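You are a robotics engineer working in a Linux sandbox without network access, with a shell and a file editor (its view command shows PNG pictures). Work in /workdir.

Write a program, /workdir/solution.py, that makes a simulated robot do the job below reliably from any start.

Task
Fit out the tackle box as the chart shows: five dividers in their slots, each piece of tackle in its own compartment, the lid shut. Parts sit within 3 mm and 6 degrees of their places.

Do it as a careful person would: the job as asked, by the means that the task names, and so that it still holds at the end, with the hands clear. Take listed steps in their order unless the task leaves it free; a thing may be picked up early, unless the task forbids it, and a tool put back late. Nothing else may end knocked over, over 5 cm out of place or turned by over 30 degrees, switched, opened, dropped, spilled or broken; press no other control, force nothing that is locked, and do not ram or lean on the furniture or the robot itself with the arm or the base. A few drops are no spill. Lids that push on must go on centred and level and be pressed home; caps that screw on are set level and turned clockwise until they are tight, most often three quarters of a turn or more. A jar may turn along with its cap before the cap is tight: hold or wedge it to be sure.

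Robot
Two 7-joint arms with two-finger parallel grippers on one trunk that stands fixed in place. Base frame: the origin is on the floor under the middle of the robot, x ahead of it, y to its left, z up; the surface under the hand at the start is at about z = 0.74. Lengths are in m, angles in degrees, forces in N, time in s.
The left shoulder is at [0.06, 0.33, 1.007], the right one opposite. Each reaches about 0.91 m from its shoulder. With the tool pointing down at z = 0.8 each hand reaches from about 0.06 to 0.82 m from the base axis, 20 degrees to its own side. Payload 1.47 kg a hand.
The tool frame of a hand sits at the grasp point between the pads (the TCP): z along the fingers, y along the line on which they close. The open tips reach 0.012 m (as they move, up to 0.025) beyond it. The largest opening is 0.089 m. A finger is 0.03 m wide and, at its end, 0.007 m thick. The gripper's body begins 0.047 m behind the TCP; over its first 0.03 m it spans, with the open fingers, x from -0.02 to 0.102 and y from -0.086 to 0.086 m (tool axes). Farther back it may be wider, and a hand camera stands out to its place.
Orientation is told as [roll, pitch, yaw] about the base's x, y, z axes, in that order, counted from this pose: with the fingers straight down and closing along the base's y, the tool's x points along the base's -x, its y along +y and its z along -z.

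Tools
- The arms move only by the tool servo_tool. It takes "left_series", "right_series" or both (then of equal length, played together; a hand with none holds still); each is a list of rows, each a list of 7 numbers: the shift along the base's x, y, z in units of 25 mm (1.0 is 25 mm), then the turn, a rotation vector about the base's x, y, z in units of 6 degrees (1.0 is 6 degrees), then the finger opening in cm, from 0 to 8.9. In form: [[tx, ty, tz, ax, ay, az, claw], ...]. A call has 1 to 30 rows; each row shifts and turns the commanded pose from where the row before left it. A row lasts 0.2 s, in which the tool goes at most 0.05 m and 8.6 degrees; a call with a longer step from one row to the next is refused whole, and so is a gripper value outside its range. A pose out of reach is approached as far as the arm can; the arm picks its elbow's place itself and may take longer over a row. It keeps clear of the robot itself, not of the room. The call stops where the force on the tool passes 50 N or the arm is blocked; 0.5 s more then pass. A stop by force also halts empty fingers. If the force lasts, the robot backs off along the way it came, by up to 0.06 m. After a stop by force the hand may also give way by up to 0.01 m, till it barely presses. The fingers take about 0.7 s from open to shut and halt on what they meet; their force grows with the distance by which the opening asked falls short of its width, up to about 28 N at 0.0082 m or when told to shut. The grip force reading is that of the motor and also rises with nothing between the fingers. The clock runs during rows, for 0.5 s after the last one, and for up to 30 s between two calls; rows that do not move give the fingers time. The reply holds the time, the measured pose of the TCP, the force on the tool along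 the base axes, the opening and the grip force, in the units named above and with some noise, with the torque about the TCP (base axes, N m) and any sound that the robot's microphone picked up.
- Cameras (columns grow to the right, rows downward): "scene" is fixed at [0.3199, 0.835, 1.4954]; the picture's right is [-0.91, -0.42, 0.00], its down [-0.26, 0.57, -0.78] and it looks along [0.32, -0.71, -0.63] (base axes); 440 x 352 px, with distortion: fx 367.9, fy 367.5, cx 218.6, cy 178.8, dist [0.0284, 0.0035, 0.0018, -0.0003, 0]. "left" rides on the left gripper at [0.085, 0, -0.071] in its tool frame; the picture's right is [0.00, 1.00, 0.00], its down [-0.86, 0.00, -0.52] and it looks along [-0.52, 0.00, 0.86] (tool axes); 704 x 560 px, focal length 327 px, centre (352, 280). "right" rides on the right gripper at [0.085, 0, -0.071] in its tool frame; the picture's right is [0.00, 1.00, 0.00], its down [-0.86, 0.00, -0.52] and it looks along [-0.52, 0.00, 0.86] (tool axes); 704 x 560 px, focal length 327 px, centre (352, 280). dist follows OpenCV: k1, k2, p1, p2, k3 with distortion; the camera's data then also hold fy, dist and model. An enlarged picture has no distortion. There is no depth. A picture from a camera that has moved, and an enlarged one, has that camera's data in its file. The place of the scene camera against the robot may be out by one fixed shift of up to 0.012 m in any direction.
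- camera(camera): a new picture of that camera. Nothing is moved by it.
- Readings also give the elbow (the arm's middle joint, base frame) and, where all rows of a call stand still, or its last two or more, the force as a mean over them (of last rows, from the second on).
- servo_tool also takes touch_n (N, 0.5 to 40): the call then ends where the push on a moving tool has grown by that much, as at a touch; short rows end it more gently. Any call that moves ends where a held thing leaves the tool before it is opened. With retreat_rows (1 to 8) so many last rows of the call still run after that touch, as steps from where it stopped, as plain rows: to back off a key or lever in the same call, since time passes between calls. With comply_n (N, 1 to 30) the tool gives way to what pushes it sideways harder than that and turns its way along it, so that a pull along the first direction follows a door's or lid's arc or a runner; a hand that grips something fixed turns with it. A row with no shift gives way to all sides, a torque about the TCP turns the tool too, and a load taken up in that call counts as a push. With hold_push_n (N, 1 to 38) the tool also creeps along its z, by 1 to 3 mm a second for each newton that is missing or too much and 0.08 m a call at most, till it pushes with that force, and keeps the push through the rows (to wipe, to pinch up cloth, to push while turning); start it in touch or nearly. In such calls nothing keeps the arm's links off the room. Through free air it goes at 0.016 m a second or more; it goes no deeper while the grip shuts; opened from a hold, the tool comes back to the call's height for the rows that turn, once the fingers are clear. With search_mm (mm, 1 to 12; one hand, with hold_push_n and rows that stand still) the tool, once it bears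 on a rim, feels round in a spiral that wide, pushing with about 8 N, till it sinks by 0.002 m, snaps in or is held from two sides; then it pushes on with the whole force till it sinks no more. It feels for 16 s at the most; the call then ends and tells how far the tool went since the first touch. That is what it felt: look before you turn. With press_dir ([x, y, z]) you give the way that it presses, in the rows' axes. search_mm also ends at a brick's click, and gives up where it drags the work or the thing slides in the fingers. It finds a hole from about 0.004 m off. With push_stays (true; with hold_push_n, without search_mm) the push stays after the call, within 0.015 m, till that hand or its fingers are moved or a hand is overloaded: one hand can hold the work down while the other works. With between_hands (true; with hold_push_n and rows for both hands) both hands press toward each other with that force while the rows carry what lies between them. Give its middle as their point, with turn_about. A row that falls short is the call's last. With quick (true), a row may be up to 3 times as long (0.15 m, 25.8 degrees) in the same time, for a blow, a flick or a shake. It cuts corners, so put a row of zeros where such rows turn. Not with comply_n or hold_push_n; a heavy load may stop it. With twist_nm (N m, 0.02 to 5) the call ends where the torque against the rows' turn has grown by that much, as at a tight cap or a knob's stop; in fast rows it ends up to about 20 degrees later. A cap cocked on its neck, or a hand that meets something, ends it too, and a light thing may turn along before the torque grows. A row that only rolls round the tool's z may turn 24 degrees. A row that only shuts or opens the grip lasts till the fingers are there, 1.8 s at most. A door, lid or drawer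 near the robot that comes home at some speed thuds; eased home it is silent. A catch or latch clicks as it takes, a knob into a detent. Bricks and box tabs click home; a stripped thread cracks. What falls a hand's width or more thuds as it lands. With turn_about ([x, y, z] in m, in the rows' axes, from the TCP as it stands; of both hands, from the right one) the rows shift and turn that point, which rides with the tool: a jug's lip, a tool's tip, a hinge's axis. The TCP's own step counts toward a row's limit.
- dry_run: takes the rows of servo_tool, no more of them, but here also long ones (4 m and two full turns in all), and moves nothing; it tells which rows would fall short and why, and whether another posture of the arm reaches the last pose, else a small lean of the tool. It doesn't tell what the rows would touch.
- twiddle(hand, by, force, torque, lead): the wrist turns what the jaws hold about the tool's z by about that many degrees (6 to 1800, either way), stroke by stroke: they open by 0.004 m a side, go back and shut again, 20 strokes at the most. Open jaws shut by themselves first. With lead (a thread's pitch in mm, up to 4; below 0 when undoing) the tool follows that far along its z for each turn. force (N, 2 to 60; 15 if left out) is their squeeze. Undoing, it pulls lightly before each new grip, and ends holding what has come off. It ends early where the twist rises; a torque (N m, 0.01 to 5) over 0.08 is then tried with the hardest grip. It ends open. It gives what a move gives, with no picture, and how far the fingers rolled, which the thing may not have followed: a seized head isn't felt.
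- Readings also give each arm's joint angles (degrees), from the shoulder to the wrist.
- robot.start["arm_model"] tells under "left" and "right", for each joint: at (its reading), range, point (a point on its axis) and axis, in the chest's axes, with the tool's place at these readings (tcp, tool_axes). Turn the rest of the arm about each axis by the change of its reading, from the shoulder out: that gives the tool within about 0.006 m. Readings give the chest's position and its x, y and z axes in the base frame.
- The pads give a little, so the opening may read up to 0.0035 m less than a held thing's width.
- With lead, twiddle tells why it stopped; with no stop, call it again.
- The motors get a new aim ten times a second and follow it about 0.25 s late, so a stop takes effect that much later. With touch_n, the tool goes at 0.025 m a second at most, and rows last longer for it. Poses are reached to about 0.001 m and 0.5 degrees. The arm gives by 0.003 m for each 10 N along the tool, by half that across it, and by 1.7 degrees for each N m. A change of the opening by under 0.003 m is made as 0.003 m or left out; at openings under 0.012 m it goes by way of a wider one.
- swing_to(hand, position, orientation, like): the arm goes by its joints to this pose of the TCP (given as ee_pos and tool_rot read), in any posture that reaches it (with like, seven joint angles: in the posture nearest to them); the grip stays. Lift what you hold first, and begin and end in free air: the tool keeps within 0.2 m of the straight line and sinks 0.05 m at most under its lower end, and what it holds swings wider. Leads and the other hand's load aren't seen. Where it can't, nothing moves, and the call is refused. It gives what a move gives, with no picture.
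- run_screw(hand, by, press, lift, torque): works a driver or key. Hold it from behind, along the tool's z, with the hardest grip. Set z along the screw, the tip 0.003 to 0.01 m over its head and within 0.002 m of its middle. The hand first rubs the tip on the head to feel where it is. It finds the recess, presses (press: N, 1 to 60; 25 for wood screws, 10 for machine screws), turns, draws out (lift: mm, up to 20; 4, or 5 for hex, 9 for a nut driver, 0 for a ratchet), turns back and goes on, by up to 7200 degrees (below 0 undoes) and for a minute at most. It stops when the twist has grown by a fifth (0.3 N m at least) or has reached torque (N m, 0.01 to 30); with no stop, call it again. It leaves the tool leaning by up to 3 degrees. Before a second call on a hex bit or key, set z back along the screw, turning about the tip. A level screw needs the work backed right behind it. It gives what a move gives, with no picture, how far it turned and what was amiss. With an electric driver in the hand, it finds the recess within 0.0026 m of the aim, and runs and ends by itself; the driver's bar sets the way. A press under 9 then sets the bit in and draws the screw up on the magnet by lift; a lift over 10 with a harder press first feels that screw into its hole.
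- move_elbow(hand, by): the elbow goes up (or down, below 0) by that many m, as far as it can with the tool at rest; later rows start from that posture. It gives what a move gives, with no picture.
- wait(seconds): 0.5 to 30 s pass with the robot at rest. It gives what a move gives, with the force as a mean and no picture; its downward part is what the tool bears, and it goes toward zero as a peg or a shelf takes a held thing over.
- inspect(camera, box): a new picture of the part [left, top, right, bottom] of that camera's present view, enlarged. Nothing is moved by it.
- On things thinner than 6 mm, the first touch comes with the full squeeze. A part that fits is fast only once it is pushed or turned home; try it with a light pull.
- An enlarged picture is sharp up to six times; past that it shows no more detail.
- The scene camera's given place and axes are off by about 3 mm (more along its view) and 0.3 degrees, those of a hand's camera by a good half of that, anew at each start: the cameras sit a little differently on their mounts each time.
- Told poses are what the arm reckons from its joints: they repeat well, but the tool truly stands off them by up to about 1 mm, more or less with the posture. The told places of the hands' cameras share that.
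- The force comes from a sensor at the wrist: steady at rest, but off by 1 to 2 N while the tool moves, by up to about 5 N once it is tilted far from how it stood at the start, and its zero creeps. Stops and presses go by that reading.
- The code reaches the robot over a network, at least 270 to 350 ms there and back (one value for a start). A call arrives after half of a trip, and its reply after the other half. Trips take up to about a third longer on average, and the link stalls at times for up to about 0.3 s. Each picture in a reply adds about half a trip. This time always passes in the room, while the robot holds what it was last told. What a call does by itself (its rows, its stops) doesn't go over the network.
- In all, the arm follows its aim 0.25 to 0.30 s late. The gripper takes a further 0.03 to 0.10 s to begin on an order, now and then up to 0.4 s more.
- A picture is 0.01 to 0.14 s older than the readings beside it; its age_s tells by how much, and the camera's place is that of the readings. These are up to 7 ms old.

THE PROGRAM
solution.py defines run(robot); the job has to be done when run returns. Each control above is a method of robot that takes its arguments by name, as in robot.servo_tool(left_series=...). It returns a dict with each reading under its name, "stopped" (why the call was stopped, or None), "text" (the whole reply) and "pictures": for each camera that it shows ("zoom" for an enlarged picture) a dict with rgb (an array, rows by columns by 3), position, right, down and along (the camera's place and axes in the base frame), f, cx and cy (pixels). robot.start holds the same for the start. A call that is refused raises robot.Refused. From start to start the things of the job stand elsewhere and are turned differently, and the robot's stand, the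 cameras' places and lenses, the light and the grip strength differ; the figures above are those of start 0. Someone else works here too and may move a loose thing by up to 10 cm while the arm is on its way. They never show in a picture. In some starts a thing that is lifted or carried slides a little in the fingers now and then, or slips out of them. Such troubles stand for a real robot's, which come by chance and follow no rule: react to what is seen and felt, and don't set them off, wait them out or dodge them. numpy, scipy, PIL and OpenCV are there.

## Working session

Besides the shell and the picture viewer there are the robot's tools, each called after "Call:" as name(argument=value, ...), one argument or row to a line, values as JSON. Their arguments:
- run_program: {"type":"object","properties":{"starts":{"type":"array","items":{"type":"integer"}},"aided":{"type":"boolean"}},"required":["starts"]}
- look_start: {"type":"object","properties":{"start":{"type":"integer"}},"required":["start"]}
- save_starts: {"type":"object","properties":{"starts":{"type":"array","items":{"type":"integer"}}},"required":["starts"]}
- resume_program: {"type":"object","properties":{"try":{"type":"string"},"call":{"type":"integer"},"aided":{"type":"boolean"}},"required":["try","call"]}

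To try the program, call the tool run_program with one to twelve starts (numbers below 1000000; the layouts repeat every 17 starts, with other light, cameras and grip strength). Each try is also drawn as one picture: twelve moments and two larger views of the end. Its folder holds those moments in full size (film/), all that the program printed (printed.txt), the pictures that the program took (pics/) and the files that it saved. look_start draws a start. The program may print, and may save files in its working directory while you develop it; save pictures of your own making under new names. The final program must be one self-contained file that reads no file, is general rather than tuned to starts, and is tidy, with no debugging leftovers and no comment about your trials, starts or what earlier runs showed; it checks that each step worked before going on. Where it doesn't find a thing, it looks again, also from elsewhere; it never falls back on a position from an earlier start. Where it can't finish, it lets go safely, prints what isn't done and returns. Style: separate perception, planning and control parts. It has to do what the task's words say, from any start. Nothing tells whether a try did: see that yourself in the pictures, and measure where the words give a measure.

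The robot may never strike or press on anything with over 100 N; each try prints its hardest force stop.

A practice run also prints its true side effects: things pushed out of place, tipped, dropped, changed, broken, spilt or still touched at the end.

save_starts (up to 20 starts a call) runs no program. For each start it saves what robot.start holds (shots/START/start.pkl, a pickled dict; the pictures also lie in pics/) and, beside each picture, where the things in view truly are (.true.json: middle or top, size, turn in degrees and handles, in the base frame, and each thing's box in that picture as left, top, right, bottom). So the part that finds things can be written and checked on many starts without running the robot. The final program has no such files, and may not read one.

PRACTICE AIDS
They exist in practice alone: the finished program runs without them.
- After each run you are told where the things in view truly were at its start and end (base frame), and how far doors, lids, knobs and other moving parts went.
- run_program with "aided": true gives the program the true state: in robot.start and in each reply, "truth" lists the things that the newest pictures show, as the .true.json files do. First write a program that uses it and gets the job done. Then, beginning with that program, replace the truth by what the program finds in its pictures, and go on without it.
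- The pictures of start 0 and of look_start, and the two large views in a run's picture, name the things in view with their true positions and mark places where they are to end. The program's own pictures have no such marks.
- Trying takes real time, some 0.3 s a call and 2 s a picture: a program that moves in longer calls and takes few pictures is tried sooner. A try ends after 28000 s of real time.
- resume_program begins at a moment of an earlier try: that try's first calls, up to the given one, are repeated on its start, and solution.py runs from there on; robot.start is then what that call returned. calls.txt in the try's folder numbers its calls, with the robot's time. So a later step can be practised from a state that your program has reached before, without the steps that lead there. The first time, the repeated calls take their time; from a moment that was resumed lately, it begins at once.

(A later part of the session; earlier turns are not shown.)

```bash
cd /workdir && cat src/l_moves.py src/m_control.py dev/hooks.py dev/sc.py
```

```text
def is_alike(tool, other):
    shift, angle = tool.apart(other)
    return shift < 0.012 and angle < 12


def hover_pose(tool, load, height):
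    """The tool pose raised until both its fingers and its load are that high over the rim."""
    lowest = min(load.points(tool)[:, 2].min(), finger_points(tool, load.width)[:, 2].min())
    return tool.raised(max(RIM_Z + height - lowest, 0.002))


def straight_entry(release, load):
    """Tool poses that lower a piece of tackle. Once the fingers are inside, they give up the margin at their side."""
    length = np.linalg.norm(release.shift)
    back = release.shift * min(length, 0.0012) / max(length, 1e-6)
    return [hover_pose(release.tool, load, 0.004), release.tool.raised(0.004), release.tool.shifted(-back)]


def tilted_entry(seated, load, box):
    """Tool poses that lead a divider into its slot.

    It fits its lane too closely to go straight in. One corner dips in first, well clear of the front wall, and is
    brought up against that wall; then the divider is turned upright and goes down.
    """
    divider, back, hinge = seated @ load.pose, box.R[:, 0], box.R[:, 1]
    corner = divider.p - DIVIDER.half[0] * back - DIVIDER.half[2] * UP

    def pose(inward, height, tilt):
        return seated.turned_about(corner, -tilt * hinge).shifted(inward * back + (box.p[2] + height - corner[2]) * UP)

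    stages = [pose(0.0018, 0.005, 8), pose(0.0018, -0.003, 8), pose(-0.0009, -0.0035, 8), pose(-0.0012, -0.004, 0),
              pose(-0.0005, -0.009, 0)]
    return [stage for stage in stages for _ in range(2)] + [seated.shifted(-0.0005 * back)]


def shove_ways(reach, thing, scene):
    """The costs, headings and lengths of the shoves after which a thing could be gripped."""
    kind, near = thing.kind, nearby(scene.obstacles(thing), thing.pose.p, 0.3)
    points = thing.pose.apply(kind.rough_skin)
    upper = points[points[:, 2] > points[:, 2].min() + 0.002]
    ways = thing.pose.yaw + np.array([90, -90, 60, -60, 120, -120, 0, 180]) if kind.form == "long" else range(0, 360, 30)
    for number, way in enumerate(ways):
        along, margin = spin(way)[:, 0], min(clearance(upper, near), 0) - 0.0005
        for length in (0.012, 0.025, 0.04):
            moved = Sighting(kind, thing.pose.shifted(along * length))
            if not (all(is_clear(upper + along * part, near, margin) for part in np.arange(0.004, length, 0.004))
                    and (scene.is_over_box(thing.pose.p) or scene.room(moved.pose.p + [0.03 * along])[0] > 0.005)):
                break
            ease = next(plan_grasps(reach, moved, near), None)
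            if ease:
                yield ease[0] + 100 * length + (number // 2 if kind.form == "long" else 0), way, length


def plan_shoves(reach, thing, scene):
    """Pairs of poses, best first, between which the shut fingers push a thing to where it can be gripped."""
    near, heights = nearby(scene.obstacles(thing), thing.pose.p, 0.3), thing.pose.apply(thing.kind.points)[:, 2]
    low, top, options = heights.min(), heights.max(), []
    for cost, way, length in shove_ways(reach, thing, scene):
        for yaw, pitch, roll in product(range(0, 360, 90), *[(0, -15, 15, -30, 30)] * 2):
            tool = tool_pose(thing.pose.p + 0.025 * UP, way + yaw, pitch, roll)
            options.append((cost + reach.strain(tool) + lean_cost(tool.R[2, 2]), tool, spin(way)[:, 0], length))

    def work_out(tool, along, length):
        for height in np.arange(low + min(0.003, (top - low) / 4), top - min(0.0025, (top - low) / 2), 0.0015):
            lowered = tool.raised(height - finger_points(tool, 0.0)[:, 2].min())
            front = finger_points(lowered, 0.0)
            front = front[front[:, 2] < top]
            front = front[front @ along > (front @ along).max() - 0.002].mean(0)
            starts = (lowered.shifted((thing.pose.p - front) * [1, 1, 0] - back * along)
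                      for back in np.arange(0, 0.1, 0.001))
            start = next(pose for pose in starts if is_clear(finger_points(pose, 0.0), [thing], 0.002))
            path = [start.raised(0.03)] + [start.shifted(along * part) for part in np.linspace(0, length + 0.003, 5)]
            if all(is_clear(finger_points(pose, 0.0), near, 0.0005) and is_clear(body_points(pose, 0.0), near, 0.006)
                   for pose in path):
                return 300 * (height - low), (start, path[-1])
        return None

    return (result for _, result in in_order(options, work_out))


def fork_pose(box, angle, lean, side_lean, yaw, gap, offset):
    """The tool pose with the lid's tab between the fingers, offset from their middle toward the far finger.

    The fingers close across the hinge. They lean forward, toward the box, and sideways about their closing line.
    """
    axes = box.R @ turn([0, -lean, 0]) @ turn([side_lean, 0, 0]) @ spin(yaw) @ FINGERS_DOWN
    far, forward = box.R @ turn([0, -lean, 0]) @ [1, 0, 0], box.R @ turn([0, -lean, 0]) @ -UP
    tips = np.array([[side * 0.015, 0, tip_reach(gap)] for side in (-1, 1)]) @ axes.T
    leading = tips[np.argmax(tips @ forward)] * min(abs(side_lean) / 20, 0.6) + tips.mean(0) * max(
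        1 - abs(side_lean) / 20, 0.4)
    depth = np.interp(angle, (15, 60), (0.009, 0.013)) - ((tips - leading) @ forward).max()
    tab = lid_frame(box, angle).apply([-TAB_END, 0, 0.0015])
    return Pose(tab + depth * forward - offset * far - leading, axes)


def plan_lid_ways(reach, box, angle):
    """Costs and lists of (tool pose, opening) that lead the lid from an angle to shut.

    The far finger draws the lid past the upright; from there on it rests on the near finger.
    """
    angles = [angle, *np.arange(angle, 12, -2.5), *np.arange(12, -2.5, -1.5)]
    for first, last, side, yaw in product((10, 20, 30, 40), (55, 42), (0, 15, 30), (-90, 90)):
        way = []
        for number, now in enumerate(angles):
            lean = np.interp(now, (10, 80, 110), (last, max(first - 10, 15), first))
            gap = np.interp(now, (88, 118), (0.018, 0.085 if first > 15 else 0.06))
            offset = np.interp(now, (66, 76), (-1, 1)) * (gap / 2 - 0.003) - (0.01 if number == 0 else 0)
            way.append((fork_pose(box, now, lean, -side * reach.sign, yaw, gap, offset), gap))
        if hand_clearance(*way[0], lid_blocks(box, angle)) > 0.003:
            strain = max(reach.strain(pose) for pose, _ in way[::5])
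            if strain < np.inf:
                yield strain + first / 6 + side / 6 + (55 - last) / 6, way

# ======================================================================================================================
# Control
# ======================================================================================================================

ROW_SHIFT, ROW_TURN, MAX_ROWS = 0.025, 6.0, 30


class Setback(Exception):
    """A step that didn't work out; the job goes on from what is seen next."""


class Rig:
    """The robot with its latest readings and its two hands."""

    def __init__(self, robot):
        self.robot = robot
        self.readings = dict(robot.start)
        self.hands = self.left, self.right = Hand(self, "left"), Hand(self, "right")

    def call(self, control, **arguments):
        try:
            reply = getattr(self.robot, control)(**arguments)
        except self.robot.Refused as refusal:
            raise Setback(f"{control} was refused: {refusal}") from refusal
        if control != "dry_run":
            self.readings.update(reply)
        return reply


class Hand:
    """One arm with its gripper and camera."""

    def __init__(self, rig, side):
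        self.rig, self.side = rig, side
        self.sign = 1 if side == "left" else -1
        self.reach = Reach.of(rig.readings, side)
        self.first_picture = rig.readings["pictures"].get(side) or self.picture()
        self.white = white_point(self.first_picture)
        self.mount_error = Pose()
        self.asked_gap = WIDE_OPEN
        self.load = None

    def reading(self, name):
        return self.rig.readings[f"{self.side}_{name}"]

    @property
    def other(self):
        return self.rig.right if self is self.rig.left else self.rig.left

    @property
    def pose(self):
        angles = Rotation.from_euler("xyz", self.reading("tool_rot"), degrees=True)
        return Pose(np.array(self.reading("ee_pos"), float), angles.as_matrix() @ FINGERS_DOWN)

    @property
    def gap(self):
        return float(self.reading("finger_gap"))

    @property
    def blocks(self):
        return hand_blocks(self.pose, self.gap)

    @property
    def wound_yaw(self):
        """The tool's yaw, counted on through full turns as the last joint counts it."""
        expected = heading(self.pose.p - self.reading("elbow")) + self.sign * (180 + self.reading("joint angles")[6])
        return expected + wrap(lean_and_yaw(self.pose.R)[1] - expected)

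    def picture(self):
        return self.rig.call("camera", camera=self.side)["pictures"][self.side]

    def look(self, at=None, zoom=1.0):
        """A new view; with a zoom, of the part of the picture round a point."""
        if at is None:
            picture = self.picture()
        else:
            size = np.array(self.first_picture["rgb"].shape[1::-1])
            local = (self.pose @ CAMERA).local(at)
            middle = local[:2] / local[2] * self.first_picture["f"] + size / 2
            corner = np.clip(middle - size / zoom / 2, 0, size - size / zoom)
            box = [int(value) for value in (*corner, *(corner + size / zoom))]
            picture = self.rig.call("inspect", camera=self.side, box=box)["pictures"]["zoom"]
        return View(picture, self.side, self.mount_error, self.white, self.blocks + self.other.blocks)

    def rows(self, poses, gaps):
        return [[*map(float, (end.p - start.p) / ROW_SHIFT), *map(float, turn_vector(end.R @ start.R.T) / ROW_TURN),
                 100 * float(min(gap, WIDE_OPEN))] for start, end, gap in zip([self.pose, *poses], poses, gaps)]

    def play(self, poses, gaps, **options):
        """Goes through the poses, one a row; gives why it was stopped, or None."""
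        for first in range(0, len(poses), MAX_ROWS):
            rows = self.rows(poses[first:first + MAX_ROWS], gaps[first:first + MAX_ROWS])
            self.asked_gap = rows[-1][-1] / 100
            reply = self.rig.call("servo_tool", **{f"{self.side}_series": rows}, **options)
            if reply["stopped"] or self.pose.apart(poses[first + len(rows) - 1])[0] > 0.008:
                return reply["stopped"] or "the arm fell short"
        return None

    def move(self, *goals, gap=None, step=0.04, **options):
        poses = self.reach.sweep(self.pose, self.wound_yaw, goals, step, min(7.5, step * 400))
        return self.play(poses, [self.asked_gap if gap is None else gap] * len(poses), **options)

    def grip(self, gap):
        self.play([self.pose], [gap])

    def can_reach(self, *goals):
        poses = self.reach.sweep(self.pose, self.wound_yaw, goals, 0.3, 60.0)
        reply = self.rig.call("dry_run", **{f"{self.side}_series": self.rows(poses, [self.asked_gap] * len(poses))})
        return "fall short" not in reply["text"]

    def holds(self, width):
        """Whether the shut fingers have stopped on a thing of about that width."""
        return max(0.6 * width - 0.002, 0.0012) < self.gap < width + 0.006

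    def check_load(self):
        if self.load is not None and not self.holds(self.load.width):
            raise Setback(f"the {self.load.kind.name} slipped out")


class Mover:
    """Takes the hands from place to place round what stands on the table."""

    def __init__(self, rig, scene):
        self.rig, self.scene = rig, scene

    def route(self, hand, goal, gap):
        obstacles = self.scene.obstacles() + [block.grown(0.015) for block in hand.other.blocks]
        return plan_route(hand.reach, hand.pose, hand.wound_yaw, goal, max(gap, hand.gap), obstacles, hand.load)

    def travel(self, hand, goal, gap=None):
        gap = hand.asked_gap if gap is None else gap
        self.make_room(hand, goal)
        for _ in range(2):
            route = self.route(hand, goal, gap)
            stopped = hand.move(*route, gap=gap) if route else "it has no free way"
            hand.check_load()
            shift, angle = hand.pose.apart(goal)
            if shift < 0.004 and angle < 3:
                return
            if hand.other.load is None and not self.is_parked(hand.other):
                self.park(hand.other)
        raise Setback(f"the {hand.side} hand didn't arrive: {stopped}")

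    def travel_to_any(self, hand, goals, gap):
        """Goes to the first of the goals that the arm can reach, and gives its number."""
        for number, goal in enumerate(goals):
            self.make_room(hand, goal)
            route = self.route(hand, goal, gap)
            if route and hand.can_reach(*route):
                self.travel(hand, goal, gap)
                return number
        raise Setback(f"the {hand.side} hand can't get where it should")

    @staticmethod
    def is_in_the_way(other, hand, goal):
        """Whether the other hand, at a pose, would hinder a hand at its goal."""
        return (hand.sign * (other.p[1] - goal.p[1]) > -0.08
                or hand_clearance(goal, WIDE_OPEN, hand_blocks(other, WIDE_OPEN), 0.06) < 0.05)

    def make_room(self, hand, goal):
        if hand.other.load is None and self.is_in_the_way(hand.other.pose, hand, goal):
            self.park(hand.other)

    @staticmethod
    def home(hand):
        return tool_pose([0.36, 0.46 * hand.sign, 1.0], 40 * hand.sign)

    def is_parked(self, hand):
        return hand.pose.apart(self.home(hand))[0] < 0.02

    def park(self, hand):
        if not self.is_parked(hand):
            route = self.route(hand, self.home(hand), hand.asked_gap) or [hand.pose.raised(0.1), self.home(hand)]
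            hand.move(*route)

    def post(self, hand, bearings):
        """Brings a hand to where its camera watches the box."""
        posts = watch_posts(self.scene.box, hand.sign, bearings)
        if all(hand.pose.apart(post)[0] > 0.04 for post in posts):
            self.travel_to_any(hand, posts, WIDE_OPEN)

    def stand_by(self, hand, goal, bearings):
        """Has the other hand watch the box, or park if it would hinder this hand's way to a goal there."""
        posts = watch_posts(self.scene.box, hand.other.sign, bearings)
        if posts and not self.is_in_the_way(posts[0], hand, goal):
            self.post(hand.other, bearings)
        else:
            self.park(hand.other)


# ---- dev hooks
import pickle as _pk, time as _tm, traceback as _tb
_S=dict(n=0,truth={},job=None,t0=_tm.time(),div=[],log=open('log.txt','w'),stops=0)
_KEY={'minnow':'minnow','pencil':'pencil','crank':'crank','popper':'popper','sinker':'sinker','bead tub':'tub','float':'float','leader spool':'spool','divider':'yellow divider'}
def _log(*a):
    print('[%d %.0fs]'%(_S['n'],_S['job'].rig.readings['t'] if _S['job'] else 0),*a,file=_S['log'],flush=True)
_print=print
def print(*a,**k):
    if 'file' not in k: _print('[%d]'%_S['n'],*[str(x)[:150] for x in a]); _log('PRINT',*a)
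    else: _print(*a,**k)
_call=Rig.call
def _c(self,control,**a):
    _S['n']+=1
    r=_call(self,control,**a)
    if r.get('truth') and control in('camera','inspect'):
        _S['last']=r['truth']
    extra=[l[:160] for l in r['text'].split('\n') if control=='servo_tool' and not l.startswith(('left_','right_','chest','t:')) and 'joints allow' not in l and l.strip()]
    if extra: _log('  reply',extra)
    if control=='dry_run' and 'fall short' in r['text']: _log('  dry',r['text'][:200].replace('\n',' '))
    return r
Rig.call=_c
_look=Hand.look
def _l(self,at=None,zoom=1.0):
    v=_look(self,at,zoom); sc=_S['job'].scene; v.n=_S['n']; v.truth=_S.get('last')
    if _S.get('keep',True):
        _pk.dump(dict(pic=dict(rgb=(v.rgb*self.white*255).round().astype(np.uint8),position=v.camera.p,right=v.camera.R[:,0],down=v.camera.R[:,1],along=v.camera.R[:,2],f=v.focal,cx=v.centre[0]+.5,cy=v.centre[1]+.5),white=self.white,hands=[(b.pose.p,b.pose.R,b.half) for b in v.hands],truth=v.truth,box=sc.box and (sc.box.p,sc.box.R),side=self.side,seated=set(sc.seated),things=[(t.kind.name,t.pose.p,t.pose.R,t.match) for t in sc.things],tool=(self.pose.p,self.pose.R),load=self.load and (self.load.kind.name,self.load.pose.p,self.load.pose.R,self.load.width),board=sc.board and (sc.board.p,sc.board.R),rack=sc.rack and (sc.rack.p,sc.rack.R)),open('v%03d.pkl'%v.n,'wb'))
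    return v
Hand.look=_l
def _tr(kind,p):
    c=[t for t in (_S.get('last') or []) if _KEY[kind.name] in t['name']]
    return min(c,key=lambda t:np.linalg.norm(np.array(t['centre'])-p)) if c else None
def _v(a): return ','.join('%.0f'%x for x in a)
def _err(kind,pose):
    t=_tr(kind,pose.p); tilt=angle_between(pose.R[:,2],UP)
    if not t: return 'at %s y%.0f t%.0f'%(_v(pose.p*1000),pose.yaw,tilt)
    return 'err %s yaw %.0f tilt %.0f/%s'%(_v((pose.p-t['centre'])*1000),wrap(pose.yaw-t['yaw']-(90 if kind is DIVIDER else 180),180 if kind is DIVIDER else 360) if kind.form!='round' else 0,tilt,t['tilt'])
def _wrap(cls,name,after=None,before=None):
    f=getattr(cls,name); static=isinstance(cls.__dict__[name],staticmethod)
    def g(*a,**k):
        if before: before(*a,**k)
        t=_tm.time(); r=f(*a,**k); _S['dt']=_tm.time()-t
        if after: after(r,*a,**k)
        return r
    setattr(cls,name,staticmethod(g) if static else g)
def _t(p): return '%s y%.0f l%.0f'%(_v(p.p*1000),lean_and_yaw(p.R)[1],angle_between(p.R[:,2],-UP))
def _inbox(s,t):
    if t.kind is DIVIDER or not s.scene.is_over_box(t.pose.p): return ''
    c=s.scene.chart.compartments[t.kind]; return 'OFF %s y%.0f'%(_v((s.scene.box.local(t.pose.p)-c.middle)[:2]*1000),wrap(t.pose.yaw-s.scene.box.yaw-90))
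_wrap(Scout,'inspect',lambda r,s,t:_log('inspect',t.kind.name,'m%.2f'%t.match,_err(t.kind,t.pose),_inbox(s,t),[v.n for v in t.views]))
_wrap(Scout,'confirm',lambda r,s,h,t:_log('confirm',r,'m%.2f %s'%(t.match,_err(t.kind,t.pose))))
_wrap(Scout,'in_hand',lambda r,s,h:_log('in_hand',r,_err(h.load.kind,h.pose@h.load.pose),'moved %.1fmm %.1fdeg'%(1000*_S['held'].apart(h.load.pose)[0],_S['held'].apart(h.load.pose)[1]),'gap',h.gap),lambda s,h:_S.update(held=h.load.pose))
_wrap(Scout,'survey',lambda r,s,h,k,w=False:_log('survey',h.side,w,' '.join('%s %.2f'%(t.kind.name[:3],t.match) for t in s.scene.things if t.kind in k),'board',s.scene.board and _v(s.scene.board.p*1000),'rack',s.scene.rack and _v(s.scene.rack.p*1000)))
_wrap(Scout,'calibrate',lambda r,s,h:_log('cal',h.side,h.mount_error.p.round(4),turn_vector(h.mount_error.R).round(2),s.scene.box.p.round(4),round(s.scene.box.yaw,1)))
_wrap(Scout,'read_chart',lambda r,s:_log('chart',s.scene.chart.slots,[(c.lane,c.left,c.head) for c in s.scene.chart.compartments.values()]))
_wrap(Scout,'check_slot',lambda r,s,sl,v=None:_log('slot',sl,sl in s.scene.seated,_err(DIVIDER,divider_seat(s.scene.box,*sl))))
_wrap(Handler,'choose',lambda r,s,t,re,b=():_log('choose',t.kind.name,'%.0fs'%_S['dt'],r and '%s %s open %.0f/%.1f -> %s drop %.0f shift %.0f'%(r[0].side,_t(r[1].tool),1000*r[1].opening,1000*r[1].load.width,_t(r[2].tool),1000*r[2].drop,1000*np.linalg.norm(r[2].shift))))
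_wrap(Handler,'pick',lambda r,s,h,t,g:_log('picked gap',h.gap))
_wrap(Handler,'shove',lambda r,s,h,t:print('shove',t.kind.name,r))
_wrap(Handler,'put_on_table',lambda r,s,h,t:print('set down',s.scene.things[-1].kind.name,_v(s.scene.things[-1].pose.p*1000)))
_wrap(Handler,'let_go',None,lambda s,h,o,d:_log('let go',_t(h.pose),'drop %.0f'%(1000*d),'F',h.reading('ft_force')))
_wrap(Scout,'look_at_lid',lambda r,s:_log('lid',s.scene.lid,[t.get('now') for t in _S.get('last') or [] if 'lid' in t['name']]))
_mb=Scene.move_box
def _m(self,box):
    if self.box is not None and self.box.apart(box)[0]>0.006: print('box moved',_v((box.p-self.box.p)*1000))
    _mb(self,box)
Scene.move_box=_m
_att=Job.attempt
def _a(self,step,*a):
    def g(*a):
        try: return step(*a)
        except (ValueError,cv2.error): _print(_tb.format_exc()[-700:]); raise
    return _att(self,g,*a)
Job.attempt=_a
def _verdict(job):
    T={}
    for cam in ('scene','left','right'):
        for t in job.rig.call('camera',camera=cam).get('truth') or []: T[t['name'],str(t['centre'])]=t
    T=list(T.values()); b=[t for t in T if t['name']=='tackle box']
    if not b: return
    box=level_pose(*b[0]['centre'][:2],RIM_Z,b[0]['yaw']+90); out=[]
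    for k,c in job.scene.chart.compartments.items():
        for t in T:
            if _KEY[k.name] in t['name']:
                d=(box.local(t['centre'])-c.middle)*1000; out.append('%s %.0f,%.0f,%.0f%s t%d'%(k.name[:3],d[0],d[1],d[2]+33-1000*k.half[2],' y%d'%wrap(t['yaw']+180-box.yaw-90) if k.form=='long' else '',t['tilt']))
    _print('END',' | '.join(out),'lid',[t['now'] for t in T if 'lid' in t['name']])
def _main(job): job.do()
def run(robot):
    job=_S['job']=Job(robot)
    try:
        _main(job)
    except Exception: _print(_tb.format_exc()[-900:])
    finally:
        if job.scene.chart: _verdict(job)
        job.finish()
        _print('calls',_S['n'],'t',job.rig.readings['t'],'real %.0f'%(_tm.time()-_S['t0']))
import sys; sys.path.insert(0,'/workdir/dev')
from t_div import *
from t_plan import CELLS,SL
KN={k.name:k for k in (*TACKLE,DIVIDER)}
KEY={'minnow':'minnow','pencil':'pencil','crank':'crank','popper':'popper','sinker':'sinker','bead tub':'tub','float':'float','leader spool':'spool','divider':'yellow divider'}
def V(run,*ns): return [loadv(glob.glob('/workdir/runs/%s*/'%run)[0]+'v%03d.pkl'%n) for n in ns]
def scene_at(v):
    d=v.d; sc=Scene(Pose(*d['box'])); b=follow_box(v,sc.box)
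    sc.seated=set(d['seated']); sc.things=[Sighting(KN[n],Pose(p,R),m) for n,p,R,m in d['things']]
    sc.chart=Chart(SL,{k:Compartment(*c) for k,c in CELLS.items()},Block(Pose(np.array([3.,0,0])),np.ones(3)*.1))
    if d.get('board'): sc.board=Pose(*d['board'])
    if d.get('rack'): sc.rack=Pose(*d['rack'])
    if b is not None: sc.move_box(b)
    return sc
def truth_of(vs,kind,p=None):
    c=[t for v in vs for t in v.d['truth'] or [] if KEY[kind.name] in t['name']]
    return min(c,key=lambda t:0 if p is None else np.linalg.norm(np.array(t['centre'])-p)) if c else None
def fmt(a): return ','.join('%.1f'%x for x in a)
def drawb(v,kind,pose,blocks,reach=0.004,size=0.06,px=240):
    im=(np.clip(v.rgb,0,1)**0.7*255).astype(np.uint8).copy(); q=v.project(pose.p); r=size*v.focal/v.depth(pose.p); k=px/2/r
    M=np.array([[k,0,px/2-k*q[0]],[0,k,px/2-k*q[1]]]); im=cv2.warpAffine(im,M,(px,px),flags=cv2.INTER_CUBIC)
    for o in outlines(v,kind,pose): cv2.polylines(im,[np.round((o*k+M[:,2])*8).astype(np.int32)],True,(0,255,255),1,cv2.LINE_AA,3)
    for p in border(v,kind,pose,reach,blocks): cv2.circle(im,tuple(np.round(p*k+M[:,2]).astype(int).tolist()),0,(255,0,0),2)
    return im
def mont(n,ims,cols):
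    ims=list(ims)
    while len(ims)%cols: ims.append(ims[0]*0)
    save(n,np.vstack([np.hstack(ims[i:i+cols]) for i in range(0,len(ims),cols)])/255)
```

```bash
cd /workdir && cat src/n_scout.py src/p_handle.py
```

```text
class Scout:
    """Moves the cameras about and keeps the scene up to date with what they show."""

    def __init__(self, mover):
        self.mover, self.rig, self.scene = mover, mover.rig, mover.scene
        self.offset = Pose()

    def views_from(self, hand, poses):
        """A view from each of the poses that the hand gets to."""
        for pose in poses:
            try:
                self.mover.travel(hand, hand.reach.within(pose), WIDE_OPEN)
            except Setback:
                continue
            yield hand.look()

    def close_views(self, hand, where, apart_from=None):
        """Views from near by of the point that where() gives, each from another side than the one before."""
        scene, taken = self.scene, []
        while True:
            point, obstacles = where(), scene.obstacles(apart_from)
            options = [(view[0] + abs(wrap(yaw - hand.wound_yaw)) / 60 + 3 * (yaw in taken), yaw, view[1])
                       for yaw in range(0, 360, 45) if not taken or abs(wrap(yaw - taken[-1])) > 80
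                       for view in [close_view(hand.reach, point, yaw, obstacles)] if view]
            options.sort(key=lambda option: option[0])
            taken.append(options[self.mover.travel_to_any(hand, [option[2] for option in options], WIDE_OPEN)][1])
            yield self.check_box(hand)[0] if scene.is_over_box(point, 0.06) else hand.look()

    def hands_for(self, point):
        """The hands, the one that is better placed for a point first."""
        return sorted(self.rig.hands, key=lambda hand: np.linalg.norm(point - hand.reach.shoulder)
                      + 0.4 * min(np.linalg.norm(point - hand.pose.p), 0.4))

    # ---- Box and chart

    def find_box(self):
        for hand in self.rig.hands:
            self.mover.park(hand.other)
            places = ((0.45, 0.06), (0.35, 0.0), (0.55, 0.1), (0.45, 0.3))
            for view in self.views_from(hand, (tool_pose([x, y * hand.sign, 1.05]) for x, y in places)):
                box = find_box(view)
                if box is not None:
                    self.scene.move_box(box)
                    return
        raise Setback("the box wasn't found")

    def calibrate(self, hand):
        """Learns how the hand's camera sits on its mount, from views of the box at several turns of the wrist."""
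        self.mover.park(hand.other)
        for height in (0.17, 0.2, 0.15):
            over = self.scene.box.apply([-0.04, 0.04 * hand.sign, height])
            poses = [tool_pose(over, yaw * hand.sign, pitch) for yaw, pitch in ((0, 0), (60, 10), (130, 0))]
            views = list(self.views_from(hand, poses))
            boxes = [follow_box(view, self.scene.box) for view in views]
            if len(views) == len(poses) and all(box is not None and box.apart(boxes[0])[0] < 0.015 for box in boxes):
                error, box = calibrate_mount(views, boxes)
                if rims_agree(views, box):
                    hand.mount_error = error
                    self.scene.move_box(box)
                    return
            self.scene.move_box(next((box for box in boxes[::-1] if box is not None), self.scene.box))
        raise Setback(f"the {hand.side} camera couldn't be set against the box")

    def read_chart(self):
        x, y = self.scene.box.p[:2]
        for hand in self.rig.hands:
            poses = (tool_pose([max(x - back, 0.38), y + aside * hand.sign, 1.02], yaw * hand.sign, pitch)
                     for back, aside, yaw, pitch in ((0.1, 0.29, 5, -40), (0.15, 0.36, -8, -32), (0.05, 0.24, 18, -45),
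                                                     (0.1, 0.29, 40, -40), (0.15, 0.1, -10, -40)))
            for view in self.views_from(hand, poses):
                self.scene.chart = read_chart(view)
                if self.scene.chart:
                    return
        raise Setback("the chart couldn't be read")

    def check_box(self, hand):
        """Takes the box's pose from a view of this hand, as it stands; gives the view and that pose, if it shows."""
        view = hand.look()
        box = follow_box(view, self.scene.box)
        if box is not None:
            self.scene.move_box(box)
        return view, box

    def watch(self, hand, point=None, zoom=1.0):
        """Views of the box, or of a point over it, from a hand and from its partner, in terms of the first one's arm.

        The arms reckon their places slightly differently; the box, which both cameras see, ties them together.
        """
        far_view, far_box = self.check_box(hand.other)
        view, box = self.check_box(hand)
        if box is None and far_box is None:
            raise Setback("the box is out of sight")
        if box is not None and far_box is not None and box.apart(far_box)[0] < 0.008:
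            offset = box @ far_box.inverse()
            self.offset = offset if hand is self.rig.left else offset.inverse()
        offset = self.offset if hand is self.rig.left else self.offset.inverse()
        if box is None:
            self.scene.move_box(offset @ far_box)
        if point is not None:
            far_view = hand.other.look(point, zoom)
        far_view.camera = offset @ far_view.camera
        return [far_view, view]

    def views_of_box(self, place):
        """Two close views of a place, given in the box's frame, taken while the box stood still."""
        scene = self.scene
        for hand in self.hands_for(scene.box.apply(place)):
            views, box = [], scene.box
            try:
                for view in islice(self.close_views(hand, lambda: scene.box.apply(place)), 4):
                    views, box = [*(views if scene.box.apart(box)[0] < 0.005 else []), view], scene.box
                    if len(views) == 2:
                        return views
            except Setback:
                continue
        raise Setback("the box couldn't be looked into")

    def check_slot(self, slot, views=None):
        """Notes whether a divider sits in a slot, from the views if they show it, else from close ones."""
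        scene = self.scene
        scene.seated.discard(slot)
        if (views and is_seated(views, divider_seat(scene.box, *slot), scene.screens())
                or is_seated(self.views_of_box([lane_x(slot[0]), slot_y(slot[1]), 0.0]),
                             divider_seat(scene.box, *slot), scene.screens())):
            scene.seated.add(slot)
            scene.things = [thing for thing in scene.things if not scene.is_seated(thing)]

    def review_box(self):
        """Goes over all that should be in the box, and looks closer at whatever isn't plainly there."""
        scene = self.scene
        views, box = self.views_of_box([0, 0, 0.02]), scene.box
        doubted = [thing for thing in scene.things if scene.is_over_box(thing.pose.p)
                   and not is_still_there(views, thing, scene.screens(thing))]
        for slot in scene.chart.slots:
            self.check_slot(slot, views if scene.box.apart(box)[0] < 0.004 else None)
        for thing in doubted:
            if thing in scene.things:
                self.inspect(thing)

    def look_at_lid(self):
        for hand in self.rig.hands:
            self.mover.post(hand, (60, 72, 50, 85, 90, 75))
        views = [self.check_box(hand)[0] for hand in self.rig.hands]
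        angle = lid_angle(views, self.scene.box)
        if angle is None:
            raise Setback("the lid's tab isn't in sight")
        self.scene.lid = angle

    # ---- Loose things

    def survey(self, hand, kinds, wide=False):
        """Looks over the hand's side of the table for things of these kinds, and for the boards."""
        scene, turn_out = self.scene, 25 * hand.sign
        places = [(0.36, 0.14, 0), (0.36, 0.40, 0), (0.6, 0.40, 0), (0.58, 0.2, 0), (0.62, 0.28, -15)]
        if wide:
            places = [(0.3, 0.02, 0), (0.5, 0.0, 0), (0.6, 0.12, -20), (0.45, 0.28, 0), (0.66, 0.42, -15),
                      (0.45, 0.55, 0), (0.28, 0.3, 10)]
            turn_out = 60 * hand.sign
        views = list(self.views_from(hand, (tool_pose([x, y * hand.sign, 1.0], turn_out * (1 - abs(pitch) / 20), pitch)
                                            for x, y, pitch in places)))
        if not views:
            raise Setback(f"the {hand.side} hand couldn't look over the table")
        for name, kind in (("board", BOARD), ("rack", RACK)):
            found = find_board(views, kind, scene.screens())
            if found:
                setattr(scene, name, found.pose)
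        scene.bare[hand.side] = bare_table(views)
        for kind in kinds:
            self.note_things(views, kind)

    def note_things(self, views, kind):
        """Brings the loose things of a kind up to date with the views."""
        scene = self.scene
        found = [replace(thing, views=()) for thing in search_thing(views, kind, scene.screens())]
        if kind is DIVIDER and scene.rack:
            found = [replace(thing, views=thing.views[-1:])
                     for thing in racked_dividers(views, scene.rack, scene.screens())] + found
        found = [thing for thing in found if thing.match > 0.55 and not scene.is_seated(thing)]
        known = [thing for thing in scene.things_of(kind) if not is_gone(views, thing, scene.screens())]
        count = DIVIDER_COUNT - len(scene.seated) if kind is DIVIDER else 1
        scene.things = [thing for thing in scene.things if thing.kind is not kind] + distinct(found + known)[:count]

    def find(self, kind):
        """A close sighting of the next thing of a kind, looked for over ever more of the table."""
        scene = self.scene
        hands = self.rig.hands if kind is DIVIDER else self.rig.hands[::-1]
        if scene.stale:
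            self.survey(hands[0], [kind] if kind is DIVIDER else [one for one in TACKLE if not scene.is_packed(one)])
            scene.stale = False
        for hand, wide in product(hands, (False, True)):
            if not scene.things_of(kind):
                self.survey(hand, [kind], wide)
        if not scene.things_of(kind):
            raise Setback(f"the {kind.name} wasn't found")
        thing = min(scene.things_of(kind), key=lambda one: (one.match > 0, one.pose.apart(scene.box)[0]))
        if not thing.views:
            self.inspect(thing)
        return thing

    def inspect(self, thing):
        """Sights a thing closely from two sides; forgets it where it isn't to be seen."""
        for hand in self.hands_for(thing.pose.p):
            try:
                if self.sight_closely(hand, thing):
                    return
                break
            except Setback:
                continue
        self.scene.things.remove(thing)
        raise Setback(f"the {thing.kind.name} isn't where it was")

    def sight_closely(self, hand, thing):
        scene, views, box = self.scene, [], self.scene.box
        for view in islice(self.close_views(hand, lambda: thing.pose.p, thing), 4):
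            views, box = [*(views[-1:] if scene.box.apart(box)[0] < 0.005 else []), view], scene.box
            seen = sight_again(views, thing, scene.screens(thing))
            if seen is None and len(views) > 1:
                views = views[-1:]
                seen = sight_again(views, thing, scene.screens(thing))
            if seen is None:
                continue
            shift = seen.pose.apart(thing.pose)[0]
            scene.stale |= thing.match > 0 and shift > 0.025
            if len(views) > 1 and shift < 0.04:
                self.refine_boards(views)
                thing.adopt(settle(views, seen, scene.levels(seen), scene.screens(thing)))
                return True
            thing.pose = seen.pose
        return False

    def refine_boards(self, views):
        for name, kind in (("board", BOARD), ("rack", RACK)):
            pose = getattr(self.scene, name)
            if pose is not None and any(view.faces(pose.p, 0.0) for view in views):
                seen = fit_thing(views, kind, pose, np.array([3, 3, 0.1, 0.1, 0.1, 1]), self.scene.screens())
                if seen.match > 0.65:
                    setattr(self.scene, name, seen.pose)

    def confirm(self, hand, thing):
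        """Refines a sighting by a view from where the hand stands; tells whether the thing is still just there."""
        view = self.check_box(hand)[0] if self.scene.is_over_box(thing.pose.p) else hand.look()
        screens = self.scene.screens(thing)
        if not is_still_there([view], thing, screens):
            thing.views = ()
            return False
        views = [earlier for earlier in thing.views[-2:] if earlier.side == hand.side]
        thing.adopt(fit_lying([*views, view], thing.kind, thing.pose, screens))
        return True

    def in_hand(self, hand):
        """Measures the box, and how the load sits between the fingers; tells whether the load showed clearly."""
        load, tool = hand.load, hand.pose
        views = self.watch(hand, (tool @ load.pose).p, 3.0 if load.kind is DIVIDER else 2.0)
        seen = sight_held(views, load.kind, tool @ load.pose, tool.R, self.scene.screens())
        hand.load = Load(load.kind, tool.inverse() @ seen.pose, hand.gap)
        return seen.match > 0.5


class Handler:
    """Picks things up, puts them down and works the lid."""

    def __init__(self, scout):
        self.scout, self.mover, self.rig, self.scene = scout, scout.mover, scout.rig, scout.scene
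        self.failed = []

    def choose(self, thing, rests, bearings=()):
        """The best hand, grasp and release for bringing a thing to one of the rests, or None.

        Grasps like one that has failed are left out. With bearings, the other hand is sent to watch the box.
        """
        def plans(hand):
            unseen = all(view.side != hand.side for view in thing.views)
            for cost, (grasp, release) in plan_transfers(hand.reach, thing, rests, self.scene.obstacles(thing)):
                yield cost + 4 * unseen, hand, grasp, release

        refused = []
        for _, hand, grasp, release in islice(heapq.merge(*map(plans, self.rig.hands), key=lambda plan: plan[0]), 300):
            if any(is_alike(grasp.tool, tool) for tool in self.failed + refused):
                continue
            self.mover.stand_by(hand, grasp.tool, bearings)
            if hand.can_reach(hand.reach.within(grasp.tool.raised(0.1)), grasp.tool, grasp.tool.raised(0.06),
                              release.tool.raised(0.05), release.tool):
                return hand, grasp, release
            refused.append(grasp.tool)
            if len(refused) > 15:
                break
        return None

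    def pick(self, hand, thing, grasp):
        """Takes a thing and lifts it."""
        name, width = thing.kind.name, grasp.load.width
        self.mover.travel(hand, grasp.tool.shifted(-0.065 * grasp.way_in), max(grasp.opening, 0.05))
        planned = thing.pose
        if not self.scout.confirm(hand, thing):
            raise Setback(f"the {name} has moved")
        tool = thing.pose @ planned.inverse() @ grasp.tool
        hand.grip(grasp.opening)
        stopped = hand.move(tool.shifted(-0.03 * grasp.way_in), touch_n=12) or hand.move(tool, step=0.005, touch_n=6)
        blocked = stopped and hand.pose.apart(tool)[0] > 0.003
        if not blocked:
            hand.grip(0.0)
        if blocked or not hand.holds(width):
            hand.grip(grasp.opening)
            hand.move(tool.shifted(-0.06 * grasp.way_in), step=0.02)
            thing.views = ()
            self.failed.append(grasp.tool)
            raise Setback(f"the fingers {'were blocked at' if blocked else 'missed'} the {name}")
        held = hand.pose.inverse() @ tool @ grasp.load.pose
        hand.load = Load(thing.kind, held.shifted([0, grasp.load.pose.p[1] - held.p[1], 0]), hand.gap)
        self.scene.things.remove(thing)
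        hand.move(hand.pose.shifted(-0.015 * grasp.way_in), hand.pose.shifted(-0.055 * grasp.way_in), step=0.012)
        hand.check_load()

    def best_release(self, hand, rests, like=None):
        """The best release of the load into one of the rests; with like, the tool is turned about as in that one."""
        load = hand.load
        rests = [rest for rest in rests if like is None or (rest.pose @ load.pose.inverse()).apart(like.tool)[1] < 45]
        for _, release in plan_releases(hand.reach, load, rests, self.scene.obstacles()):
            return release
        raise Setback(f"the {load.kind.name} can't be put down as it sits in the fingers")

    def bring_to_box(self, hand, release):
        """Carries the load to over the front lane, and has the other hand check that the box is still there."""
        hover, box = hover_pose(release.tool, hand.load, 0.024), self.scene.box
        depth = box.local(hover.p)[0] - lane_x(0)
        if depth > 0.03 and not self.scene.is_over_box(hand.pose.p):
            self.mover.travel(hand, hover.shifted(-depth * box.R[:, 0]))
            self.scout.check_box(hand.other)

    def line_up(self, hand, rests_in, release):
        """Holds the load over its place in the box until measuring both no longer changes the release."""
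        release = self.best_release(hand, rests_in(self.scene.box), release)
        for _ in range(4):
            hover = hover_pose(release.tool, hand.load, 0.014)
            self.mover.travel(hand, hover)
            measured = self.scout.in_hand(hand)
            hand.check_load()
            release = self.best_release(hand, rests_in(self.scene.box), release)
            shift, angle = hover_pose(release.tool, hand.load, 0.014).apart(hover)
            if shift < 0.005 and angle < 4 and (measured or hand.load.kind is not DIVIDER):
                return release
        raise Setback(f"the {hand.load.kind.name} couldn't be lined up with its place")

    def put_in_box(self, hand, rests_in, release):
        """Lowers the load into its place in the box and lets go; where it catches, tries a little to either side."""
        self.bring_to_box(hand, release)
        for aside in (0, 0, 0.001, -0.001):
            release, load = self.line_up(hand, rests_in, release), hand.load
            way = (tilted_entry(release.tool, load, self.scene.box) if load.kind is DIVIDER
                   else straight_entry(release, load))
            hand.move(*(pose.shifted(aside * self.scene.box.R[:, 0]) for pose in way), step=0.005, touch_n=6)
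            hand.check_load()
            short = hand.pose.p[2] - release.tool.p[2]
            if short < 0.003 or (load.kind is not DIVIDER and release.drop + short < GENTLE_DROP):
                self.let_go(hand, load.opening, release.drop + short)
                return
            hand.move(hand.pose.at_height(hover_pose(release.tool, load, 0.014).p[2]), step=0.01)
        raise Setback(f"the {hand.load.kind.name} didn't go in")

    def put_on_table(self, hand, rests):
        release = self.best_release(hand, rests)
        self.mover.travel(hand, release.tool.raised(0.025))
        hand.move(release.tool.raised(-0.001 * (release.drop == 0)), step=0.005, touch_n=4)
        hand.check_load()
        self.let_go(hand, hand.load.width + 0.012, release.drop)

    def put_down_here(self, hand):
        """Lowers the load straight down until it touches, and lets go."""
        tool = hand.pose
        hand.move(tool.raised(TABLE_Z - hand.load.points(tool)[:, 2].min()), step=0.005, touch_n=4)
        self.let_go(hand, hand.load.opening, 0.0)

    def let_go(self, hand, opening, drop):
        """Opens the fingers and lifts them clear; the load is expected to come to rest that much lower."""
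        self.scene.things.append(Sighting(hand.load.kind, (hand.pose @ hand.load.pose).raised(-drop)))
        hand.load = None
        hand.grip(opening)
        hand.move(hand.pose.raised(0.01), hand.pose.raised(0.055), step=0.012)

    def shove(self, hand, thing):
        """Pushes a thing that can't be gripped where it lies a little way into the open; tells whether it did."""
        for start, end in islice(plan_shoves(hand.reach, thing, self.scene), 20):
            if any(is_alike(start, tool) for tool in self.failed):
                continue
            self.failed.append(start)
            self.mover.make_room(hand, start)
            if hand.can_reach(hand.reach.within(start.raised(0.1)), start, end):
                self.mover.travel(hand, start.raised(0.05), 0.0)
                thing.match, thing.views = 0.0, ()
                if not hand.move(start, step=0.005, touch_n=5) or hand.pose.apart(start)[0] < 0.002:
                    hand.move(end, step=0.005, touch_n=8)
                back = hand.pose.shifted(0.002 * unit(start.p - end.p))
                hand.move(back, back.raised(0.05), step=0.012)
                return True
        return False

    def shut_lid(self):
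        """Takes the lid's tab between the open fingers, leads it over and eases it down."""
        scene = self.scene
        options = [(cost, hand, way) for hand in self.rig.hands
                   for cost, way in plan_lid_ways(hand.reach, scene.box, scene.lid)]
        for _, hand, way in sorted(options, key=lambda option: option[0])[:12]:
            entry = way[0][0] @ Pose(np.array([0, 0, -0.05]))
            if hand.can_reach(hand.reach.within(entry.raised(0.03)), *(pose for pose, _ in way[::4]), way[-1][0]):
                break
        else:
            raise Setback("the lid is out of reach")
        self.mover.travel(hand, entry, way[0][1])
        before = scene.box
        self.scout.watch(hand)
        if scene.box.apart(before)[0] > 0.008:
            raise Setback("the box has moved")
        poses, gaps = [scene.box @ before.inverse() @ pose for pose, _ in way], [gap for _, gap in way]
        stopped = hand.move(poses[0], step=0.006, touch_n=4) or hand.play(poses[1:], gaps[1:], touch_n=10)
        if stopped:
            hand.grip(hand.gap + 0.01)
        hand.move(hand.pose @ Pose(np.array([0, 0, -0.05])), step=0.01)
```

```bash
cd /workdir && cat src/q_job.py dev/t1.py dev/t2.py
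```

```text
# ======================================================================================================================
# The job
# ======================================================================================================================

FACE_ON, ASLANT = (90, 75, 60), (60, 72, 50, 85)


class Job:
    """The steps of the task in their order, each tried again after a setback."""

    def __init__(self, robot):
        self.rig = Rig(robot)
        self.scene = Scene()
        self.mover = Mover(self.rig, self.scene)
        self.scout = Scout(self.mover)
        self.handler = Handler(self.scout)
        self.tried = Counter()

    def attempt(self, step, *arguments):
        """What a step gives, or None after a setback."""
        try:
            return step(*arguments)
        except (Setback, ValueError, cv2.error) as setback:
            print(f"Setback: {setback}.")
            return None

    def persist(self, step, *arguments, tries=14):
        """Repeats a step until it tells that its aim is met."""
        self.handler.failed.clear()
        self.tried.clear()
        for _ in range(tries):
            if self.attempt(step, *arguments):
                return True
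            self.free_hands()
            self.tried["step"] += 1
        return False

    def free_hands(self):
        """Sets down whatever the hands still hold, and notes where a lost thing should be looked for."""
        for hand in self.rig.hands:
            if hand.load is not None and hand.holds(hand.load.width):
                rests = table_rests(self.scene, hand.load.kind, hand.pose @ hand.load.pose)
                self.attempt(self.handler.put_on_table, hand, rests)
            if hand.load is not None and hand.holds(hand.load.width):
                self.attempt(self.handler.put_down_here, hand)
            if hand.load is not None:
                self.scene.things.append(Sighting(hand.load.kind, (hand.pose @ hand.load.pose).at_height(BOARD_Z)))
                hand.load = None

    def get_ready(self):
        self.scout.find_box()
        self.scout.calibrate(self.rig.left)
        self.scout.read_chart()
        self.scout.survey(self.rig.left, [DIVIDER])
        self.scout.calibrate(self.rig.right)
        self.scout.survey(self.rig.right, TACKLE)
        return True

    def place(self, thing, rests_in):
        """Brings a thing to one of its rests in the box and gives the hand that did it; None if there's no way."""
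        bearings = FACE_ON if thing.kind is DIVIDER else ASLANT
        plan = self.handler.choose(thing, rests_in(self.scene.box), bearings)
        if plan is None:
            return None
        hand, grasp, release = plan
        self.handler.pick(hand, thing, grasp)
        self.mover.post(hand.other, bearings)
        self.handler.put_in_box(hand, rests_in, release)
        return hand

    def set_out(self, thing):
        """Moves a thing to where it lies better for the hands; tells whether there was a way."""
        plan = self.handler.choose(thing, table_rests(self.scene, thing.kind, thing.pose, thing))
        if plan is None:
            return False
        hand, grasp, release = plan
        self.tried["set out"] += 1
        self.handler.pick(hand, thing, grasp)
        self.handler.put_on_table(hand, [release.rest])
        return True

    def shove(self, thing):
        if not any(self.handler.shove(hand, thing) for hand in self.scout.hands_for(thing.pose.p)):
            self.handler.failed.clear()
            thing.views = ()
            raise Setback(f"no way to take the {thing.kind.name} was found")

    def fit_divider(self, slot):
        if self.tried["entry"]:
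            self.scout.check_slot(slot)
            self.tried["entry"] = 0
        if slot in self.scene.seated:
            return True
        thing = self.scout.find(DIVIDER)
        self.tried["entry"] = 1
        hand = self.place(thing, lambda box: slot_rests(box, *slot))
        if hand:
            hand.grip(WIDE_OPEN)
            self.scout.check_slot(slot, self.scout.watch(hand))
        self.tried["entry"] = 0
        if not hand and not self.set_out(thing):
            self.shove(thing)
        return slot in self.scene.seated

    def pack(self, kind, if_easy):
        """Takes a piece of tackle one step toward its compartment; if_easy leaves it where that needs a detour."""
        scene, cell = self.scene, self.scene.chart.compartments[kind]
        thing = self.scout.find(kind)
        packed = scene.is_packed(kind)
        if packed and (lies_neatly(thing, scene.box, cell) or self.tried["tidying"] == 2):
            return True
        self.tried["tidying"] += packed
        if self.place(thing, lambda box: compartment_rests(box, cell, kind)):
            return False
        if packed or if_easy:
            return True
        if not (self.tried["set out"] < 4 and self.set_out(thing)
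                or self.place(thing, lambda box: compartment_rests(box, cell, kind, rough=True))):
            self.shove(thing)
        return False

    def review(self):
        self.scout.review_box()
        return True

    def shut(self):
        self.scout.look_at_lid()
        if self.scene.lid > 2:
            self.handler.shut_lid()
            self.scout.look_at_lid()
        return self.scene.lid <= 2

    def do(self):
        scene = self.scene
        if not self.persist(self.get_ready, tries=3):
            return
        for _ in range(3):
            for slot in sorted(scene.chart.slots, key=lambda slot: -slot[1]):
                self.persist(self.fit_divider, slot)
            for if_easy, kind in product((True, False), TACKLE):
                if not scene.is_packed(kind):
                    self.persist(self.pack, kind, if_easy, tries=5 if if_easy else 14)
            self.persist(self.review, tries=2)
            if not self.missing():
                self.persist(self.shut, tries=5)
                return

    def missing(self):
        """What isn't in its place in the box."""
        scene = self.scene
        if scene.chart is None:
            return ["the dividers", "the tackle"]
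        return ([f"the divider in lane {lane + 1}, slot {slot}" for lane, slot in scene.chart.slots
                 if (lane, slot) not in scene.seated]
                + [f"the {kind.name}" for kind in TACKLE if not scene.is_packed(kind)])

    def finish(self):
        self.free_hands()
        for hand in self.rig.hands:
            self.attempt(self.mover.park, hand)
        undone = self.missing() + (["the lid"] if self.scene.lid > 2 else [])
        print(f"Not done: {'; '.join(undone)}." if undone else "The tackle box is fitted out and shut.")


def run(robot):
    job = Job(robot)
    try:
        job.do()
    finally:
        job.finish()
from sc import *
ims=[]
for sl,ns in (((1,5),(64,65)),((1,5),(69,73)),((2,3),(152,153)),((2,3),(156,159)),((2,3),(187,190))):
    vs=V('013',*ns); sc=scene_at(vs[1]); seat=divider_seat(sc.box,*sl); B=sc.screens()
    seen=fit_thing(vs,DIVIDER,seat,np.array([1,2,4,3,3,3]),B,(0.006,0.003))
    print(ns,'m%.2f'%seen.match,fmt(seat.local(seen.pose.p)*1000),'%.1f'%seen.pose.apart(seat)[1],'m at seat %.2f'%match(vs,DIVIDER,seat,B))
    ims+=[drawb(v,DIVIDER,seat,B,0.006,0.04,200) for v in vs]
mont('dev/a.png',ims,5)
from sc import *
CASES=[(MINNOW,(294,299)),(PENCIL,(325,328)),(CRANK,(355,359)),(POPPER,(389,392)),(TUB,(597,600)),(FLOAT,(627,630)),(SPOOL,(671,675))]
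def true_pose(vs,k):
    t=truth_of(vs,k); return level_pose(*t['centre'],t['yaw']+180)@Pose(R=turn([0,k.pitch,0]))
if __name__=='__main__':
  ims=[]
  for k,ns in CASES:
    vs=V('013',*ns); sc=scene_at(vs[1]); B=sc.screens(); p=true_pose(vs,k)
    ims+=[drawb(v,k,p,B,0.008,k.half.max()*1.1+0.012,250) for v in vs]
  mont('dev/a.png',ims,5)
```

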